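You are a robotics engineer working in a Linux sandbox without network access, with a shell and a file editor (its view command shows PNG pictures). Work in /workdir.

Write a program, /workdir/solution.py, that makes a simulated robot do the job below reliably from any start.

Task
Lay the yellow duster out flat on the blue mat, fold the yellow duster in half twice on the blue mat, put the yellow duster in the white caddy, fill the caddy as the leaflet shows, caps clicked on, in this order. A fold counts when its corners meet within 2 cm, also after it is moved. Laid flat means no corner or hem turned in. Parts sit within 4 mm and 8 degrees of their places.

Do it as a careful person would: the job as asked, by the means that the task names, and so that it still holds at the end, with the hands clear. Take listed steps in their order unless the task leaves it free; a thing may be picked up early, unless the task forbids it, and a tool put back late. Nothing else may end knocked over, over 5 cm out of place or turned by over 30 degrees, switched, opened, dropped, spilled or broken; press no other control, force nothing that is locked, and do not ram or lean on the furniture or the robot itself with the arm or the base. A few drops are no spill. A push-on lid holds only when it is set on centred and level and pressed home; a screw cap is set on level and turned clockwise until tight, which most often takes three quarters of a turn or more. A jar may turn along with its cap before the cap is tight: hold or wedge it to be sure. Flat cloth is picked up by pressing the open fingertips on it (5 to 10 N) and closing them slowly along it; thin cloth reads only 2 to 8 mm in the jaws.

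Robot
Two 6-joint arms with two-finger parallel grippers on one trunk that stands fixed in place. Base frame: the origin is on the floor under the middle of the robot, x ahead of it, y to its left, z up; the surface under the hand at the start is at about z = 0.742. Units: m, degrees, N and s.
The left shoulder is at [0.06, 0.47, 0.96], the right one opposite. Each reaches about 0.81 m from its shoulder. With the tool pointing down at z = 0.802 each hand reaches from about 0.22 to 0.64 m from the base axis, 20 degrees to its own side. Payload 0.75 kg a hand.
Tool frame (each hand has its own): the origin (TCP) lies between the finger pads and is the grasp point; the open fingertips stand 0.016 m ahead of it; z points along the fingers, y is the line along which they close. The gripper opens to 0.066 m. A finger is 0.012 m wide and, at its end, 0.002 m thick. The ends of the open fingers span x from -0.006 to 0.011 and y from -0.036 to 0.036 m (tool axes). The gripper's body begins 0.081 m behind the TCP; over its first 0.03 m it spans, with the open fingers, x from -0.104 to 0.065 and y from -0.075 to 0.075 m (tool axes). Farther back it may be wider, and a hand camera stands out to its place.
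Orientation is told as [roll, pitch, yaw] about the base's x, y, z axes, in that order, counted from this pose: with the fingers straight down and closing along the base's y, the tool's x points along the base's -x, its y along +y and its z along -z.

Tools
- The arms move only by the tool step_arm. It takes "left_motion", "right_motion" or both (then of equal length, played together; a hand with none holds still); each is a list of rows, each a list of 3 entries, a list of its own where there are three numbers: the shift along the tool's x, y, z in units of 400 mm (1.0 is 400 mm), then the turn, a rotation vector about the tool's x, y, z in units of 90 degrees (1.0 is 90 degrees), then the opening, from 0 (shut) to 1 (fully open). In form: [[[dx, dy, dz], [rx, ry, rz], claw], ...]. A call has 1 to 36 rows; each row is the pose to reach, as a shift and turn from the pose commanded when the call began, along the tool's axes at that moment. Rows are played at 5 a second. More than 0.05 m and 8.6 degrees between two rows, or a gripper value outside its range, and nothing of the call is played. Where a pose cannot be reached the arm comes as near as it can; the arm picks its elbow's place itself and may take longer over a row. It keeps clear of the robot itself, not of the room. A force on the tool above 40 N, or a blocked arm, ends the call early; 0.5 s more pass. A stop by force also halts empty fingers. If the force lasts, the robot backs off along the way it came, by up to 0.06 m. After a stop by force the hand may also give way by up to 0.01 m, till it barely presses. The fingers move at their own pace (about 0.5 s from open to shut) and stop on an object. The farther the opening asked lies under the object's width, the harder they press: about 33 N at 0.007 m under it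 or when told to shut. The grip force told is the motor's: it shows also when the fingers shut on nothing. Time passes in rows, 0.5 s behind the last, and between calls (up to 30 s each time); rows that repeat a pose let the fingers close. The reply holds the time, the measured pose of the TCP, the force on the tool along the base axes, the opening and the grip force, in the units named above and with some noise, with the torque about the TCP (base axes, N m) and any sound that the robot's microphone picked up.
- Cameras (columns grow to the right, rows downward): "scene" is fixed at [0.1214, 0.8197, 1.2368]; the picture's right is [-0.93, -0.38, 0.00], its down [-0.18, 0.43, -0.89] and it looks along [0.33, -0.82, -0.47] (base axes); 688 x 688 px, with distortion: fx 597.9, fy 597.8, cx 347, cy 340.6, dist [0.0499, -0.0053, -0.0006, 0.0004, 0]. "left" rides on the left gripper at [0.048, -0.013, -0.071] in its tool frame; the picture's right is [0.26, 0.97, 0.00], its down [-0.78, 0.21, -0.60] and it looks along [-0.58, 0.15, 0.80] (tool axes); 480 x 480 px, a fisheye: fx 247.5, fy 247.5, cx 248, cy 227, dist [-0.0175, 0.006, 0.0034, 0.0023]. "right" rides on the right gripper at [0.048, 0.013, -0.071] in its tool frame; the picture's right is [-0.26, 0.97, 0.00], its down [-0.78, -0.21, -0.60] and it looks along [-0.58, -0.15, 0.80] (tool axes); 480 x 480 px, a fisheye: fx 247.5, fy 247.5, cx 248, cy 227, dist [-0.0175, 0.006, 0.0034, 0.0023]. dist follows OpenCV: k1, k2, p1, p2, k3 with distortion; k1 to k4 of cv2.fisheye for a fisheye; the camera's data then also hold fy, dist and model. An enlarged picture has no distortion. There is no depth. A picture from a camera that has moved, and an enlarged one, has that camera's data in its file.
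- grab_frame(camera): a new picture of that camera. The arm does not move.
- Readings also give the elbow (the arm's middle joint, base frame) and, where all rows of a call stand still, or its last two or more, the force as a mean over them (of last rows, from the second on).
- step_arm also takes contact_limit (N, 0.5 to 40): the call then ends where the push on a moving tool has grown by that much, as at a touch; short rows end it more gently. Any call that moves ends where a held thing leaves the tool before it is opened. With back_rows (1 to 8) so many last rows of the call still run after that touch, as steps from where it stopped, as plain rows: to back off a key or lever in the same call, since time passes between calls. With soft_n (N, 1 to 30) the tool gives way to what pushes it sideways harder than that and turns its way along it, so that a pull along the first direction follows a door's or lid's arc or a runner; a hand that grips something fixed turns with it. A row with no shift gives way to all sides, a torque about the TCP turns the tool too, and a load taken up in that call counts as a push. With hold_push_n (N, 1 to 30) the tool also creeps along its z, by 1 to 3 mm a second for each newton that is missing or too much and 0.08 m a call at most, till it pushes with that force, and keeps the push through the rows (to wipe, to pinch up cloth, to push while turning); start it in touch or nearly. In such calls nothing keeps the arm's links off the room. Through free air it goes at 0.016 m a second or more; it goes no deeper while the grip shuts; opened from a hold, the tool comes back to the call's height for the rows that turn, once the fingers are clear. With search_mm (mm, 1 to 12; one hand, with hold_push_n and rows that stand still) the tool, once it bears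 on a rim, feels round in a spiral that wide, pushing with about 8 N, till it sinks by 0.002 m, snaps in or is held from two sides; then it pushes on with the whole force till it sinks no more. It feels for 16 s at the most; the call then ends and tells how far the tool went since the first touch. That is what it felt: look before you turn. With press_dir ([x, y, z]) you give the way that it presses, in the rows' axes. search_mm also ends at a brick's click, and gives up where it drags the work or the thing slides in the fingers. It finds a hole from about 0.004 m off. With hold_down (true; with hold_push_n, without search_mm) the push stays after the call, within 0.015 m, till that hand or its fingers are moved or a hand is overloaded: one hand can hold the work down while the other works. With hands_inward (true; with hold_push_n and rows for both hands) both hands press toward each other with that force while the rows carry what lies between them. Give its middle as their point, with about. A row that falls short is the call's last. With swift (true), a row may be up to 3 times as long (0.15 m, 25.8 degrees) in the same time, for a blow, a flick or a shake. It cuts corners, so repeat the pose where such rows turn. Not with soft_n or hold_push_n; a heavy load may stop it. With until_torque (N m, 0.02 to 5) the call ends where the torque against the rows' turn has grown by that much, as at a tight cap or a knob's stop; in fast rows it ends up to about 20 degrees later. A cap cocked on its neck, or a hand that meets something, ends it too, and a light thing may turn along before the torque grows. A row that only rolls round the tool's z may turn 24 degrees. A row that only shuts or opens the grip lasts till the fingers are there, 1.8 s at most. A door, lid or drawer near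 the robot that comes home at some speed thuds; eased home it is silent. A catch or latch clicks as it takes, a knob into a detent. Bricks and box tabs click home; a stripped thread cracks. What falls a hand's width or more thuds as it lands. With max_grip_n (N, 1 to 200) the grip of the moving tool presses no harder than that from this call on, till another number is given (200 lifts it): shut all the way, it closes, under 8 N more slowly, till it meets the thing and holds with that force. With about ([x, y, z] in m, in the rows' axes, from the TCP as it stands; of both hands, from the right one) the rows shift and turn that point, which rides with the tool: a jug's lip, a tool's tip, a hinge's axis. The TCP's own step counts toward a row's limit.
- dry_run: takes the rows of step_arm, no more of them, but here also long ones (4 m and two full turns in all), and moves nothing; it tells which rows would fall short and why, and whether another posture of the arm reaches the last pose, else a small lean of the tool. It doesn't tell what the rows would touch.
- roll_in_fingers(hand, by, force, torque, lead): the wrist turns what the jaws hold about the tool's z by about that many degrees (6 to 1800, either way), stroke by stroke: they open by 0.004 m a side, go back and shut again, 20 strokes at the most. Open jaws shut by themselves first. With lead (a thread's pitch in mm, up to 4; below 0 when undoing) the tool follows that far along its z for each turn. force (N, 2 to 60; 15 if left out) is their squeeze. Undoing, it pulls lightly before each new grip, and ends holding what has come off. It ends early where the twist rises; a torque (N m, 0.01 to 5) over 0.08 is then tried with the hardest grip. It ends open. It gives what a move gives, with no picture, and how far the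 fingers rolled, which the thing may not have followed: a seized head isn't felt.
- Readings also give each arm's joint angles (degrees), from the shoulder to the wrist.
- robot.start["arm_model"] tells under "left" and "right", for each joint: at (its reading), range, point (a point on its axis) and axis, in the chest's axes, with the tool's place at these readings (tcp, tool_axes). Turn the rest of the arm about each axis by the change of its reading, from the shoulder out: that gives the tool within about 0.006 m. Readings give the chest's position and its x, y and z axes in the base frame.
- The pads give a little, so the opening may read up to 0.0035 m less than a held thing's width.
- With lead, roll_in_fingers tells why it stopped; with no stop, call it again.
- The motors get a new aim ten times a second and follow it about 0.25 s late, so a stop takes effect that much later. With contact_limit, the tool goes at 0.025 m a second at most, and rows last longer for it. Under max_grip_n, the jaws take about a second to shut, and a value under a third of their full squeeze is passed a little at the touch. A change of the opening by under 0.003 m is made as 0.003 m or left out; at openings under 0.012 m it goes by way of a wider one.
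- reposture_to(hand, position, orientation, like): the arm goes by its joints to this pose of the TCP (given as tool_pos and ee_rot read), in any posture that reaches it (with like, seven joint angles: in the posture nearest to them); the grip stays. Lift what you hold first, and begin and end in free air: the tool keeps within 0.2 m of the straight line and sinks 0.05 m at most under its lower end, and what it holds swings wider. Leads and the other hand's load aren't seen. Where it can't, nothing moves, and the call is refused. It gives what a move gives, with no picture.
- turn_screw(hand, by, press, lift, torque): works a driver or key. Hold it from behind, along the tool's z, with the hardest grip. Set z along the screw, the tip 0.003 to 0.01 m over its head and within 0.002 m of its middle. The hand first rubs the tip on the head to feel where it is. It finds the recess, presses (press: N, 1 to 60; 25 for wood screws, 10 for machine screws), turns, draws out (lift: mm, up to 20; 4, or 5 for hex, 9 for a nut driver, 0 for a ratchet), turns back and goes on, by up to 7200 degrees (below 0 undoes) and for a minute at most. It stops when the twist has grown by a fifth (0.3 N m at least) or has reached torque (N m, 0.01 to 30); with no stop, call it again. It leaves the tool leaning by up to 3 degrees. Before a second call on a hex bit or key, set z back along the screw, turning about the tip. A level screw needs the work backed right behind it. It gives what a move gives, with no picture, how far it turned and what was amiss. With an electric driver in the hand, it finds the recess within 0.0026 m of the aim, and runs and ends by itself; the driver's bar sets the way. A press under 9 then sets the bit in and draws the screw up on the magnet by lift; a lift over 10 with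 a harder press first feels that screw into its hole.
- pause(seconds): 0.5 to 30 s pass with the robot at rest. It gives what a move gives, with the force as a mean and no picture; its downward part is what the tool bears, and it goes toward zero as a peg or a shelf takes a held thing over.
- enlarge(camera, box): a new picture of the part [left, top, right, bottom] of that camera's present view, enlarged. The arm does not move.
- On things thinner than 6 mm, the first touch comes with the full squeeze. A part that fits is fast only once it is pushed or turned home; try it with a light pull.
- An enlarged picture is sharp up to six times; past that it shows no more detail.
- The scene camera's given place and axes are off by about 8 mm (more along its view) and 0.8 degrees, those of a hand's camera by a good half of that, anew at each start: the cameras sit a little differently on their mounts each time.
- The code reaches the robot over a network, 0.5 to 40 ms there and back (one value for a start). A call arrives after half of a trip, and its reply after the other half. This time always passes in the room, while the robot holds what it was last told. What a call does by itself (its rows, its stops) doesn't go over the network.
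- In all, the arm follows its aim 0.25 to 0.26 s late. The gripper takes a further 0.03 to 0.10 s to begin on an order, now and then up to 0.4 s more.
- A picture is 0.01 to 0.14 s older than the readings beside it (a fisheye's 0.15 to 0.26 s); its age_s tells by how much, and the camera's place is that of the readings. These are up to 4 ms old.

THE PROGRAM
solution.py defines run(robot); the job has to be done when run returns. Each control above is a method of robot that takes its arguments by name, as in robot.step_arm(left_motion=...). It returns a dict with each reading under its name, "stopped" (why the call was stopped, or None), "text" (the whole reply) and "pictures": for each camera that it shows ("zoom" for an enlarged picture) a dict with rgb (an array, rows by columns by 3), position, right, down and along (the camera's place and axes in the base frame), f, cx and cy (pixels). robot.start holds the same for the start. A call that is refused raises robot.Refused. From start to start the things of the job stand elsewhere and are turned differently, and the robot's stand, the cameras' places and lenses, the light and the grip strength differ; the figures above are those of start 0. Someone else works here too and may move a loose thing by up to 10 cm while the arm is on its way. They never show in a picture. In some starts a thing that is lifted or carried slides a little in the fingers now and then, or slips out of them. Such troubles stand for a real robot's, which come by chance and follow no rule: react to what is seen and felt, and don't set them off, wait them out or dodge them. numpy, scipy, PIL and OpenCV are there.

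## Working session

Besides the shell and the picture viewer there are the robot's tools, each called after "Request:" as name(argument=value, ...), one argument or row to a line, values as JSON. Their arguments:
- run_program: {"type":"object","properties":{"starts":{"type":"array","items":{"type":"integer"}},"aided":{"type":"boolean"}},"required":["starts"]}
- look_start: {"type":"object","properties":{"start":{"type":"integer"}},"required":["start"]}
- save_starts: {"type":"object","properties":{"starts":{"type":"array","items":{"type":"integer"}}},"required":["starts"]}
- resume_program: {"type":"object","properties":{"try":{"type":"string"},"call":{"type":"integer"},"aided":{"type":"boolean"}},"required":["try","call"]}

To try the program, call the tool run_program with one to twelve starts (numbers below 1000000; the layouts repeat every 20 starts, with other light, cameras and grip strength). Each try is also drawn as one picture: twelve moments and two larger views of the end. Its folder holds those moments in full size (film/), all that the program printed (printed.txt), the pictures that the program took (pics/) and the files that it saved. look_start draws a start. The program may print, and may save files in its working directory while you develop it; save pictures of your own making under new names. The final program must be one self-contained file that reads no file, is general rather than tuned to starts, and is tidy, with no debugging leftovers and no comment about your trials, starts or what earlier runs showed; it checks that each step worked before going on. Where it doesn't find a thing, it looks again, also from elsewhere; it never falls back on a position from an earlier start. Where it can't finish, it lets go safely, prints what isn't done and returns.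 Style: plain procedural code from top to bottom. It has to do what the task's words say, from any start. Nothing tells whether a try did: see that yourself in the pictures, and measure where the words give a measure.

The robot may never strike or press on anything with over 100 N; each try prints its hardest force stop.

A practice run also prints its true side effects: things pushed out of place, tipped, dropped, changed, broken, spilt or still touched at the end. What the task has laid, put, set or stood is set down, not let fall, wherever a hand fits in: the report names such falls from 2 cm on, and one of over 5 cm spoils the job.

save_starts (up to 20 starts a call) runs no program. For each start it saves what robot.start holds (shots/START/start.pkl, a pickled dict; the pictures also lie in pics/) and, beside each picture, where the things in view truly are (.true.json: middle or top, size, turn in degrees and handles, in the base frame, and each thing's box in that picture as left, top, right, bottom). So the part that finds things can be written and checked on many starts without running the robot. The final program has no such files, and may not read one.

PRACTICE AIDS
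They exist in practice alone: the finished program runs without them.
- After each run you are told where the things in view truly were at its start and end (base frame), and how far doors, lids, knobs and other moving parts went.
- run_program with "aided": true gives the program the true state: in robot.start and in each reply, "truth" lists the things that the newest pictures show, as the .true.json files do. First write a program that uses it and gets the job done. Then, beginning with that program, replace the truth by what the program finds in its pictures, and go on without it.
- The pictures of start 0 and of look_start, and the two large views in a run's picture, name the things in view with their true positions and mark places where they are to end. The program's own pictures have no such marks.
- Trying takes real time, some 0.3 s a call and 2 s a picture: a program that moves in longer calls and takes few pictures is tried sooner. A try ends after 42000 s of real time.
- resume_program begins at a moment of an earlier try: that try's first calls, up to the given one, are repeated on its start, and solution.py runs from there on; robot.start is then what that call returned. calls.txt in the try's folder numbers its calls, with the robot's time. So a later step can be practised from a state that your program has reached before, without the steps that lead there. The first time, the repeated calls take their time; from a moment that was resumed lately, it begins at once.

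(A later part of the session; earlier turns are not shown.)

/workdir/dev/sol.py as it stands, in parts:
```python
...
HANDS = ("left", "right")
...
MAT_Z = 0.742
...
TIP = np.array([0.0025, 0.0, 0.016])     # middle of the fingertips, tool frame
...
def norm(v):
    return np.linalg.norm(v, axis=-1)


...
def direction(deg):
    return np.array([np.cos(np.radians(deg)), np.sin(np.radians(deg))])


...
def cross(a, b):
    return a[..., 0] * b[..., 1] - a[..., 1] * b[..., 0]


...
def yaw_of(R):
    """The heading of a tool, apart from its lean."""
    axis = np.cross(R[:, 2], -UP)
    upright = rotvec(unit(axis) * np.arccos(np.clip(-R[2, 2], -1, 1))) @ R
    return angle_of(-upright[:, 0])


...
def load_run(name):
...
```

```bash
cd /workdir; cat > dev/an9.py <<'EOF'
import sys,glob; sys.path.insert(0,'/workdir/dev')
from sol import *
# every pinch: true corners near it (along ridge, across, z), width, and how close they are to the hand's release point afterwards
for d in sorted(glob.glob('/workdir/runs/'+sys.argv[1]),key=lambda d:(d.split('/')[-1][:3],int(d.split('start')[-1]))):
    log,vs=load_run(d.split('/')[-1]); cs=[(int(f[-8:-4]),pickle.load(open(f,'rb'))) for f in sorted(glob.glob(d+'/cloth_*.pkl'))]
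    for (n,c),(n2,c2) in zip(cs,cs[1:]):
        for h in HANDS:
            es=[i for i in range(n,n2) if log[i]['call']=='step_arm' and h+'_motion' in log[i]['kw']]
            shut=[i for i in es if log[i]['kw'][h+'_motion'][-1][2]==0]
            if not shut: continue
            e=log[shut[0]]; p,R,_=e['aim'][h]; tip=p+R@TIP; rel=log[shut[-1]]['aim'][h]; rel=rel[0]+rel[1]@TIP
            near=np.flatnonzero(norm(c['true'][:,:2]-tip[:2])<0.07)
            if len(near)<2: continue
            f=direction(yaw_of(R))
            print(d.split('/')[-1],n,h[0],'tilt %2.0f w %.1f'%(np.degrees(np.arccos(-R[2,2])),log[shut[min(1,len(shut)-1)]][h+'_grip_width']*1000),
              *['| %3.0f %3.0f z%2.0f -> %3.0f'%((c['true'][k,:2]-tip[:2])@f*1000,cross(f,c['true'][k,:2]-tip[:2])*1000,(c['true'][k,2]-MAT_Z)*1000,norm(c2['true'][k,:2]-rel[:2])*1000) for k in near],'open',c2['open'])
EOF
python3 dev/an9.py '0[01][09]_*'; python3 - <<'EOF'
import pickle,glob,numpy as np
np.set_printoptions(precision=3,suppress=True,linewidth=170)
for f in sorted(glob.glob('/workdir/runs/0[01][09]_*/cloth_*.pkl')):
    c=pickle.load(open(f,'rb'))
    if c['tag'] in('flat','fold1','FOLD1True'): print(f[14:27],c['tag'],c['true'].round(3).tolist(), 'outline y',c['corners'][:,1])
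EOF
```

```text
009_start0 67 l tilt 28 w 2.3 |  -7  45 z 1 -> 267 | -25  -1 z 1 ->  24 open 0.44
009_start101 29 l tilt 15 w 2.4 | -54  20 z-1 -> 222 |  21   3 z 1 ->  44 open 0.4
009_start101 69 r tilt 35 w 1.8 | -22   8 z 1 ->  30 |  43   7 z 1 ->  43 open 0.53
009_start101 80 r tilt 35 w 2.1 | -25   6 z 2 ->  28 |  45   0 z 1 -> 387 open 0.86
009_start204 56 l tilt  5 w 2.8 | -26   1 z 1 ->  19 |   9 -21 z 1 -> 382 open 0.84
009_start309 43 r tilt  0 w 0.7 |  39 -53 z 1 -> 490 | -25   2 z 4 -> 502 open 0.49
009_start402 68 r tilt 28 w 2.2 | -24   7 z 1 ->  22 |   3  -9 z 1 -> 395 open 0.86
009_start507 29 l tilt 15 w 1.2 | -51  41 z-1 -> 244 |  19  -3 z 8 ->  33 open 0.37
009_start507 68 l tilt 13 w 2.2 | -26  -1 z 6 ->  21 |  20   9 z 1 -> 391 open 0.85
009_start606 43 r tilt  0 w 0.0 |  20  -5 z 8 ->  22 | -24  -0 z 1 ->  30 open 0.36
009_start606 54 r tilt  0 w 1.9 |  23  -9 z 3 -> 290 | -28   2 z 1 ->  43 open 0.55
009_start708 29 l tilt  0 w 2.0 | -38  41 z-1 -> 220 |  19  -6 z 1 ->  45 open 0.33
009_start708 67 l tilt 28 w 1.9 | -24   4 z 1 ->  30 |  14   1 z 1 -> 388 open 0.84
009_start810 69 l tilt 18 w 2.7 | -26   0 z 1 ->  60 |  13   0 z 1 -> 370 open 0.81
009_start911 29 l tilt 15 w 2.5 | -66  16 z-1 -> 243 |  21   8 z-1 ->  34 open 0.37
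009_start911 43 r tilt  0 w 0.0 |  25 -61 z 1 ->  65 | -26   1 z 2 ->  28 open 0.36
009_start911 54 r tilt  0 w 2.2 |  12  11 z 1 -> 378 | -29 -37 z 1 ->  12 open 0.88
009_start911 119 r tilt 15 w 4.0 | -65   6 z 4 ->  65 |  30   8 z 2 ->  18 |  35   3 z 1 -> 117 open 0.22
009_start1013 79 l tilt  2 w 2.8 | -25   0 z 7 ->  32 |   9   0 z 1 -> 388 open 0.83
009_start1103 29 l tilt  0 w 2.6 | -42  43 z-1 -> 219 |  25  -2 z-1 ->  30 open 0.39
009_start1103 68 r tilt 32 w 3.3 | -25   1 z 1 ->  21 | -11 -16 z 1 -> 400 open 0.89
010_start4 42 r tilt 18 w 0.0 |  -2   6 z 3 ->   9 | -16 -56 z 3 ->  58 open 0.44
010_start4 52 r tilt 18 w 1.4 |  31  41 z 3 -> 261 | -25   4 z 3 ->  20 open 0.46
010_start4 67 r tilt 18 w 2.2 | -17  17 z 7 ->  66 | -26   0 z 1 ->  38 open 0.46
010_start4 83 r tilt 38 w 2.5 |  14 -18 z 5 ->  20 | -27 -35 z 3 ->  68 open 0.45
010_start4 100 r tilt 35 w 0.4 |   3 -22 z15 ->  19 |  43  19 z 9 ->  47 open 0.45
010_start4 110 r tilt 43 w 2.2 | -39 -37 z14 ->  42 |  11 -20 z 9 ->   4 open 0.42
010_start101 29 l tilt 18 w 2.4 | -54  16 z-1 -> 235 |  22   5 z 1 ->  38 open 0.41
010_start101 43 l tilt 25 w 4.6 |  -8 -11 z 6 ->   6 |  10 -11 z 1 ->  36 open 0.4
010_start101 90 r tilt 38 w 0.0 |  -1  22 z 5 ->  13 | -21  15 z17 ->  24 open 0.4
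010_start101 101 r tilt 38 w 4.2 |  -1  19 z 2 ->  80 | -26   9 z 1 ->  22 open 0.45
010_start212 29 l tilt 18 w 11.8 | -18  59 z-1 -> 259 |  13 -15 z-1 ->  21 open 0.52
010_start212 58 l tilt 18 w 3.4 |   6  -3 z 2 ->  38 | -26   1 z 1 ->  85 open 0.51
010_start212 75 l tilt 25 w 1.9 | -32  -3 z16 -> 283 |  10  20 z10 ->  19 open 0.75
010_start300 43 r tilt 18 w 0.0 |  57 -21 z22 ->  59 |  36 -38 z10 ->  54 | -27   1 z 2 ->  27 open 0.35
010_start300 53 r tilt 18 w 0.0 |  54 -26 z24 ->  60 |  36 -43 z11 ->  57 | -27   1 z 2 ->  26 open 0.35
010_start300 63 r tilt 18 w 0.0 |  55 -24 z24 ->  60 |  39 -42 z11 ->  58 | -27  -1 z 2 ->  31 open 0.34
010_start300 73 r tilt 18 w 2.1 |  50 -15 z24 -> 276 |  33 -31 z12 -> 248 | -29   0 z 3 ->  19 open 0.48
010_start300 88 r tilt 18 w 2.1 | -27   1 z 1 ->  24 | -10 -22 z 1 -> 390 open 0.85
010_start403 29 l tilt 18 w 2.4 | -48  40 z-1 -> 233 |  22  -1 z-1 ->  31 open 0.29
010_start403 42 r tilt 18 w 3.2 | -23  -1 z12 ->  25 |  55  40 z 1 -> 116 open 0.57
010_start403 143 r tilt 20 w 2.8 |  30   2 z 4 ->  10 |   5  49 z 1 -> 130 open 0.28
010_start505 58 l tilt 18 w 4.2 | -19  15 z15 ->  33 |  -9  -6 z 1 ->  18 open 0.36
010_start707 29 l tilt 18 w 9.5 | -62 -18 z-1 -> 339 |  21   2 z12 -> 322 open 0.26
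010_start707 43 l tilt 18 w 2.3 |  21  -1 z 4 ->  30 | -45  47 z 5 -> 394 | -54  15 z 1 -> 283 open 0.38
010_start707 68 l tilt 25 w 0.0 |  27  -3 z 1 ->  27 | -26 -63 z 7 ->  60 open 0.37
010_start707 78 r tilt 18 w 1.7 | -26  -4 z 1 -> 288 |   7  60 z 6 -> 178 open 0.61
010_start917 29 l tilt 18 w 2.6 | -41  55 z-1 -> 153 |  20  -8 z-1 ->  33 open 0.3
010_start917 42 r tilt 18 w 3.3 |  -9  29 z 5 ->  21 | -14 -14 z 1 ->   7 open 0.52
010_start1019 57 r tilt 18 w 5.4 | -11  35 z 1 ->  30 | -27   3 z 1 ->  25 open 0.35
010_start1019 76 r tilt 32 w 3.0 |  -6  35 z 4 ->  65 | -26   6 z14 ->  78 open 0.33
010_start1019 93 r tilt 45 w 3.2 |   8  18 z 2 ->  41 |  10 -18 z 4 ->  14 open 0.36
010_start1019 110 r tilt 35 w 3.4 | -34  15 z 4 -> 456 |  -0 -26 z15 -> 348 open 0.36
010_start1019 144 r tilt 18 w 3.9 | -28   3 z11 ->  82 |   4  14 z 1 ->  47 open 0.44
010_start1115 58 l tilt 18 w 3.2 | -14 -10 z 7 ->  65 | -28   2 z 1 ->  36 open 0.44
009_start911/ flat [[0.283, 0.14, 0.743], [0.587, 0.151, 0.75], [0.6, -0.161, 0.743], [0.286, -0.162, 0.743]] outline y [ 0.138 -0.16  -0.159  0.148]
009_start911/ fold1 [[0.256, -0.054, 0.743], [0.254, -0.045, 0.747], [0.561, -0.035, 0.744], [0.558, -0.033, 0.743]] outline y [-0.04  -0.192 -0.188 -0.036]
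010_start403/ flat [[0.355, -0.156, 0.755], [0.358, 0.15, 0.747], [0.674, 0.144, 0.743], [0.662, -0.174, 0.748]] outline y [-0.155 -0.17   0.144  0.149]
010_start403/ FOLD1True [[0.659, 0.025, 0.743], [0.343, 0.019, 0.745], [0.351, 0.03, 0.744], [0.669, 0.025, 0.748]] outline y [-0.121 -0.129  0.02   0.029]
010_start606/ flat [[0.321, -0.157, 0.75], [0.322, 0.152, 0.747], [0.638, 0.156, 0.743], [0.627, -0.16, 0.757]] outline y [ 0.149 -0.152 -0.159  0.152]
010_start606/ FOLD1True [[0.624, 0.023, 0.743], [0.307, 0.013, 0.744], [0.306, 0.028, 0.743], [0.621, 0.019, 0.76]] outline y [ 0.026 -0.125 -0.123  0.024]
010_start814/ flat [[0.612, -0.198, 0.744], [0.587, 0.112, 0.743], [0.291, 0.101, 0.748], [0.31, -0.203, 0.755]] outline y [ 0.097 -0.197 -0.193  0.109]
010_start814/ FOLD1True [[0.58, 0.016, 0.757], [0.269, 0.022, 0.75], [0.264, 0.024, 0.743], [0.578, 0.005, 0.743]] outline y [-0.123 -0.132  0.01   0.026]
010_start917/ flat [[0.609, -0.176, 0.743], [0.602, 0.128, 0.764], [0.3, 0.141, 0.744], [0.299, -0.148, 0.746]] outline y [ 0.139 -0.151 -0.17   0.126]
010_start917/ FOLD1True [[0.618, 0.026, 0.745], [0.316, 0.019, 0.766], [0.293, 0.006, 0.746], [0.611, 0.024, 0.745]] outline y [ 0.008 -0.129 -0.122  0.027]
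```

```bash
cd /workdir && ls . src dev runs | head -150 && wc -l src/*.py dev/e6.py dev/devtools.py
```

```text
.:
build.py
dev
mont.py
pics
runs
shots
snaps.py
solution.py
src
start0
v

dev:
__pycache__
an1.py
an2.py
an3.py
an4.py
an5.py
an6.py
an7.py
an8.py
an9.py
cal1.pkl
cam0.py
devtools.py
e2.py
e3.py
e4.py
e5.py
e6.py
kin0.py
lib0.py
mock.py
sol.py
t1.py
t2.py
t3.py
t4.py
t5.py
t6.py
t7.py
t8.py
t9.py

runs:
002_start0
003_start0
003_start1
003_start4
003_start8
004_start0
004_start14
004_start3
005_start0
005_start2
005_start4
005_start9
006_start0
006_start1
006_start12
006_start4
006_start8
006_start9
007_start4
008_start4
009_start0
009_start101
009_start1013
009_start1103
009_start204
009_start309
009_start402
009_start507
009_start606
009_start708
009_start810
009_start911
010_start101
010_start1019
010_start1115
010_start212
010_start300
010_start4
010_start403
010_start505
010_start606
010_start707
010_start814
010_start917

src:
a_head.py
b_kin.py
c_motion.py
d_camera.py
e_calib.py
f_clear.py
g_clothsee.py
h_clothdo.py
i_unfold.py
j_fold.py
   30 src/a_head.py
  145 src/b_kin.py
  196 src/c_motion.py
  132 src/d_camera.py
  149 src/e_calib.py
   67 src/f_clear.py
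  117 src/g_clothsee.py
  208 src/h_clothdo.py
   41 src/i_unfold.py
  111 src/j_fold.py
   52 dev/e6.py
   98 dev/devtools.py
 1346 total
```

```bash
cd /workdir && cat src/a_head.py src/b_kin.py src/c_motion.py
```

```text
"""Lay out and fold the duster, put it in the caddy, then stand the cleaning kit in the caddy's wells.

Lengths are in metres and angles in degrees unless a name says otherwise. All poses are true poses in
the base frame: the motion layer makes up for joint offsets, sag and friction.
"""
import cv2
import numpy as np
from scipy import ndimage
from scipy.optimize import least_squares
from scipy.spatial.transform import Rotation

HANDS = ("left", "right")
SIDE = {"left": 1, "right": -1}
OTHER = {"left": "right", "right": "left"}
UP = np.array([0.0, 0.0, 1.0])

MAT_Z = 0.742
TABLE_Z = 0.740
MAT_HALF = np.array([0.218, 0.213])

JAW = 0.066
TIP = np.array([0.0025, 0.0, 0.016])     # middle of the fingertips, tool frame

S = {}                                   # everything that is learnt while the program runs


class GiveUp(Exception):
    """A step cannot be finished."""


# ---------------------------------------------------------------- geometry and kinematics

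DOWN = np.diag([-1.0, 1.0, -1.0])
FLANGE = np.array([[0.0, 0.0, 1.0], [0.0, 1.0, 0.0], [-1.0, 0.0, 0.0]])
ARM_SPAN = 0.592                         # farthest shoulder-to-wrist distance that is used


def rotvec(v):
    return cv2.Rodrigues(np.asarray(v, float))[0]


def rotlog(R):
    return Rotation.from_matrix(R).as_rotvec()


def turn_z(deg):
    return rotvec([0, 0, np.radians(deg)])


def unit(v):
    v = np.asarray(v, float)
    return v / (np.linalg.norm(v, axis=-1, keepdims=True) + 1e-12)


def norm(v):
    return np.linalg.norm(v, axis=-1)


def wrap(deg, period=360):
    return (deg + period / 2) % period - period / 2


def angle_of(v):
    return np.degrees(np.arctan2(v[1], v[0]))


def direction(deg):
    return np.array([np.cos(np.radians(deg)), np.sin(np.radians(deg))])


def at_height(xy, z):
    return np.array([xy[0], xy[1], z])


def facing(heading, tilt=0.0, twist=0.0):
    """Tool axes with the fingers leaning by tilt toward heading; without twist they close level, across it."""
    return turn_z(heading) @ rotvec([0, -np.radians(tilt), 0]) @ turn_z(twist) @ DOWN


def bearing(hand, p):
    return angle_of(np.asarray(p)[:2] - S["shoulder"][hand][:2])


def forward(hand, q):
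    """TCP, tool axes and the joints' axes and points for six joint angles (radians)."""
    s = -SIDE[hand]
    shoulder = S["shoulder"][hand]
    R1 = rotvec([0, 0, s * q[0]])
    R2 = R1 @ rotvec([0, q[1], 0])
    R3 = R2 @ rotvec([0, q[2] - np.pi / 2, 0])
    R5 = R3 @ rotvec([s * q[3], 0, 0]) @ rotvec([0, q[4], 0])
    elbow = shoulder + R2 @ [0.06, 0, 0.3]
    wrist = elbow + 0.3 * R3[:, 0]
    R = R5 @ rotvec([s * q[5], 0, 0]) @ FLANGE
    return wrist + 0.2 * R[:, 2], R, (R1[:, 1], R5[:, 1], elbow, wrist)


def inverse(hand, p, R, near=None):
    """Joint angles (radians) for a tool pose, in the wrist posture nearest to near."""
    s = -SIDE[hand]
    w = p - 0.2 * R[:, 2] - S["shoulder"][hand]
    yaw, out, d = np.arctan2(w[1], w[0]), np.hypot(w[0], w[1]), norm(w)
    upper, lower, crank = np.hypot(0.06, 0.3), 0.3, np.arctan2(0.06, 0.3)
    at_shoulder = np.arccos(np.clip((upper ** 2 + d ** 2 - lower ** 2) / (2 * upper * d), -1, 1))
    at_elbow = np.arccos(np.clip((upper ** 2 + lower ** 2 - d ** 2) / (2 * upper * lower), -1, 1))
    q2, q3 = np.arctan2(out, w[2]) - at_shoulder - crank, np.pi - at_elbow + crank
    M = (rotvec([0, 0, yaw]) @ rotvec([0, q2 + q3 - np.pi / 2, 0])).T @ R @ FLANGE.T
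    roll, pitch = np.arctan2(M[1, 0], -M[2, 0]), np.arccos(np.clip(M[0, 0], -1, 1))
    twist = np.arctan2(M[0, 1], M[0, 2])
    both = wrap(np.array([[s * yaw, q2, q3, s * roll, pitch, s * twist],
                          [s * yaw, q2, q3, s * roll + np.pi, -pitch, s * twist + np.pi]]), 2 * np.pi)
    return both[np.argmin(np.abs(both[:, 3] - (0 if near is None else near[3])))]


def reachable(hand, p, R, margin=0.0):
    d = norm(p - 0.2 * R[:, 2] - S["shoulder"][hand])
    q = np.degrees(inverse(hand, p, R))
    return 0.16 < d < ARM_SPAN - margin and 12 < q[4] < 120 and abs(q[5]) < 165 and abs(q[3]) < 80


def least_tilt(hand, points, heading, most=45, margin=0.012, least=0):
    """The smallest lean toward heading with which the hand reaches all the points, or None."""
    for tilt in np.arange(least, most + 0.1, 2.5):
        if all(reachable(hand, p, facing(heading, tilt), margin) for p in points):
            return tilt
    return None


def give(hand, p, R):
    """How far the tool gives to a push from below (metres a newton)."""
    hinge, wrist_hinge, elbow, wrist = forward(hand, inverse(hand, p, R))[2]
    levers = [np.cross(axis, p - point)[2] for axis, point in ((hinge, S["shoulder"][hand]), (hinge, elbow), (wrist_hinge, wrist))]
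    return np.radians([0.14, 0.165, 0.5]) @ np.square(levers) + 0.0001


def sag(hand, q):
    """How far gravity pulls each joint off its command (radians)."""
    p, R, (hinge, wrist_hinge, elbow, wrist) = forward(hand, q)
    shoulder = S["shoulder"][hand]
    loads = [(7.8, (shoulder + elbow) / 2), (6.9, (elbow + wrist) / 2), (8.8, wrist + 0.07 * R[:, 2] - 0.01 * R[:, 0])]

    def torque(axis, point, first):
        return sum(w * (axis[1] * (c - point)[0] - axis[0] * (c - point)[1]) for w, c in loads[first:])

    return np.radians([0, 0.14 * torque(hinge, shoulder, 0), 0.165 * torque(hinge, elbow, 1), 0,
                       0.5 * torque(wrist_hinge, wrist, 2), 0])


def hand_balls(p, R, opening):
    """Balls (x, y, z, radius) that fill out a hand."""
    half = opening / 2
    local = np.array([[0.002, half + 0.003, 0.008, 0.009], [0.002, half + 0.009, -0.012, 0.014], [0.0, half + 0.016, -0.036, 0.021],
                      [0.0, half + 0.018, -0.064, 0.024], [0.0, 0.05, -0.10, 0.032]])
    local = np.vstack([local, local * [1, -1, 1, 1],
                       [[0.05, 0, -0.082, 0.026], [0, 0, -0.105, 0.04], [0, 0, -0.15, 0.04], [0, 0, -0.2, 0.04],
                        [-0.05, 0, -0.135, 0.025], [-0.088, 0, -0.122, 0.036]]])
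    return np.c_[p + local[:, :3] @ R.T, local[:, 3]]


def arm_balls(hand, p, R, opening):
    elbow, wrist = forward(hand, inverse(hand, p, R))[2][2:]
    return np.vstack([hand_balls(p, R, opening), np.c_[np.linspace(elbow, wrist, 7), np.full(7, 0.04)]])


def gap(balls, others):
    """The least distance between two sets of balls."""
    if not len(others):
        return 1.0
    return (norm(balls[:, None, :3] - others[None, :, :3]) - balls[:, None, 3] - others[None, :, 3]).min()


def arms_gap(left, right):
    return gap(arm_balls("left", *left), arm_balls("right", *right))


# ---------------------------------------------------------------- motion

FRICTION = np.radians([0.27, 0.63, 0.5, 0.15, 0.14, 0.36])      # how far a moving joint trails its command


def begin(robot):
    start = robot.start
    chest = np.array(start["chest position"])
    S.clear()
    S.update(robot=robot, shoulder={}, offset={}, mount={}, mount_read={}, command={}, aim={}, lead={}, trim={},
             joints={}, lens=start["pictures"], gain={}, scene_fix=np.zeros(6), parts={})
    for hand in HANDS:
        S["shoulder"][hand] = np.round(chest, 2) + [0.06, 0.47 * SIDE[hand], 0]
        S["offset"][hand] = np.zeros(6)
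        S["lead"][hand] = np.zeros(6)
        S["trim"][hand] = np.zeros(6)
    take_readings(start)
    for hand in HANDS:
        p, R = read_pose(hand)
        picture = start["pictures"][hand]
        S["mount_read"][hand] = (R.T @ (picture["position"] - p), R.T @ camera_axes(picture))
        S["mount"][hand] = np.zeros(6)
        S["aim"][hand] = (p, R, min(start[hand + "_grip_width"], JAW))
        lose_track(hand)


def read_pose(hand):
    reply = S["reply"]
    R = Rotation.from_euler("xyz", reply[hand + "_ee_rot"], degrees=True).as_matrix() @ DOWN
    return np.array(reply[hand + "_tool_pos"]), R


def take_readings(reply):
    S["reply"] = reply
    for hand in HANDS:
        told = np.radians(np.delete(reply[hand + "_joint angles"], 2))
        S["joints"][hand] = inverse(hand, *read_pose(hand), told)


def pose(hand):
    """Where the TCP truly is, and its axes."""
    return forward(hand, S["joints"][hand] + S["offset"][hand])[:2]


def width(hand):
    return S["reply"][hand + "_grip_width"]


def tcp_for(tips, R):
    """The TCP that puts the middle of the fingertips at tips."""
    return np.asarray(tips, float) - R @ TIP


def command_for(hand, q):
    """The pose to command so that the motors come to the angles q."""
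    return forward(hand, q - sag(hand, q) + FRICTION * S["lead"][hand] + S["trim"][hand])[:2]


def lose_track(hand, opening=None):
    """After a move that the robot ended or steered by itself, go on from where the hand is."""
    S["aim"][hand] = (*pose(hand), S["aim"][hand][2] if opening is None else opening)
    S["lead"][hand] = np.zeros(6)
    S["trim"][hand] = np.zeros(6)
    S["command"][hand] = command_for(hand, S["joints"][hand])


def find_track(hand):
    """In free air, command a pose outright, so that the commanded pose is known again."""
    p, R = command_for(hand, S["joints"][hand])
    try:
        reply = S["robot"].reposture_to(hand=hand, position=p.tolist(), like=S["reply"][hand + "_joint angles"],
                                        orientation=Rotation.from_matrix(R @ DOWN).as_euler("xyz", degrees=True).tolist())
    except S["robot"].Refused:
        return
    take_readings(reply)
    S["command"][hand] = (p, R)


def send(rows, **options):
    """Play commanded poses (position, axes, opening), as many for each hand. Returns why it stopped, or None."""
    count = len(next(iter(rows.values())))
    size = int(np.ceil(count / np.ceil(count / 36)))
    for first in range(0, count, size):
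        motions = {}
        for hand, poses in rows.items():
            p0, R0 = S["command"][hand]
            motions[hand + "_motion"] = [
                [(R0.T @ (p - p0) / 0.4).tolist(), (rotlog(R0.T @ R) / (np.pi / 2)).tolist(),
                 float(np.clip(opening / JAW, 0, 1))] for p, R, opening in poses[first:first + size]]
        reply = S["robot"].step_arm(**motions, **options)
        take_readings(reply)
        for hand, poses in rows.items():
            S["command"][hand] = poses[first:first + size][-1][:2]
            if reply["stopped"] or "hold_push_n" in options or "soft_n" in options:
                lose_track(hand, poses[first:first + size][-1][2])
        if reply["stopped"]:
            return reply["stopped"]
    return None


def follow(paths, hold=0, **options):
    """Move through true poses, one a row, and then rest for hold rows."""
    rows = {}
    for hand, path in paths.items():
        before = inverse(hand, *S["aim"][hand][:2], S["joints"][hand])
        last = S["command"][hand]
        rows[hand] = []
        for p, R, opening in path:
            q = inverse(hand, p, R, before)
            S["lead"][hand] = np.clip(S["lead"][hand] + (q - before) / np.radians(0.12), -1, 1)
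            S["trim"][hand] = S["trim"][hand] * np.exp(-np.abs(q - before).max() / np.radians(25))
            rows[hand].append((*command_for(hand, q - S["offset"][hand]), opening))
            before = q
        S["aim"][hand] = path[-1]
    rows = split_long_rows(rows, 3 if options.get("swift") else 1)
    return send({hand: r + [r[-1]] * hold for hand, r in rows.items()}, **options)


def blend(a, b, t):
    return a[0] + (b[0] - a[0]) * t, a[1] @ rotvec(rotlog(a[1].T @ b[1]) * t), a[2] + (b[2] - a[2]) * t


def stride(a, b, step, turn):
    return max(norm(b[0] - a[0]) / step, np.degrees(norm(rotlog(a[1].T @ b[1]))) / turn)


def split_long_rows(rows, scale):
    last = {hand: (*S["command"][hand], r[0][2]) for hand, r in rows.items()}
    out = {hand: [] for hand in rows}
    for i in range(len(next(iter(rows.values())))):
        parts = int(max(stride(last[h], rows[h][i], 0.0495 * scale, 8.5 * scale) for h in rows)) + 1
        for hand in rows:
            out[hand] += [blend(last[hand], rows[hand][i], k / parts) for k in range(1, parts + 1)]
            last[hand] = rows[hand][i]
    return out


def move(goals, step=0.042, turn=7.2, hold=0, **options):
    """Move hands along straight lines through waypoints (position, axes, opening); None keeps a value."""
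    ways = {}
    for hand, points in goals.items():
        ways[hand] = [S["aim"][hand]]
        for point in points if isinstance(points, list) else [points]:
            point = tuple(point) + (None,) * (3 - len(point))
            ways[hand].append(tuple(old if new is None else new for old, new in zip(ways[hand][-1], point)))
    legs = max(len(way) for way in ways.values()) - 1
    for way in ways.values():
        way += [way[-1]] * (legs + 1 - len(way))
    lengths = [max(max(stride(w[i], w[i + 1], step, turn), abs(w[i + 1][2] - w[i][2]) / 0.03, 1e-3)
                   for w in ways.values()) for i in range(legs)]
    ends = np.cumsum([0] + lengths)
    count = int(np.ceil(ends[-1] + (1.0 if ends[-1] > 1 else 0)))
    pace = np.minimum(1, np.minimum(np.arange(count) + 0.7, (count - np.arange(count) - 0.5) / 1.3))
    marks = np.interp(np.cumsum(pace) / pace.sum() * ends[-1], ends, np.arange(legs + 1))
    paths = {hand: [blend(way[min(int(m), legs - 1)], way[min(int(m), legs - 1) + 1], m - min(int(m), legs - 1))
                    for m in marks] for hand, way in ways.items()}
    return follow(paths, hold, **options)


def set_jaws(openings, rows=1, hold=0, **options):
    """Open or shut the fingers over so many rows while the arms hold their commands."""
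    poses = {}
    for hand, opening in openings.items():
        p, R, before = S["aim"][hand]
        poses[hand] = [(*S["command"][hand], o) for o in list(np.linspace(before, opening, rows + 1)[1:]) + [opening] * hold]
        S["aim"][hand] = (p, R, opening)
    return send(poses, **options)


def miss(hand):
    """From where the TCP is to where it should be."""
    return S["aim"][hand][0] - pose(hand)[0]


def settle(hands, tolerance=0.001, tries=3):
    """Take out what sag and friction have left of the error, in free air."""
    for _ in range(tries):
        rows = {}
        for hand in hands:
            p, R, opening = S["aim"][hand]
            if norm(miss(hand)) < tolerance and norm(rotlog(R.T @ pose(hand)[1])) < np.radians(0.7):
                continue
            q = inverse(hand, p, R, S["joints"][hand]) - S["offset"][hand]
            error = np.clip(q - S["joints"][hand], -0.04, 0.04)
            for j in np.flatnonzero(np.abs(error) > np.radians(0.05)):
                if error[j] * S["lead"][hand][j] > 0:
                    S["trim"][hand][j] += error[j]
                else:
                    S["trim"][hand][j] += 0.5 * error[j]
                    S["lead"][hand][j] = 0.7 * np.sign(error[j])
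            rows[hand] = [(*command_for(hand, q), opening)]
        if not rows:
            return
        send(split_long_rows(rows, 1))
```

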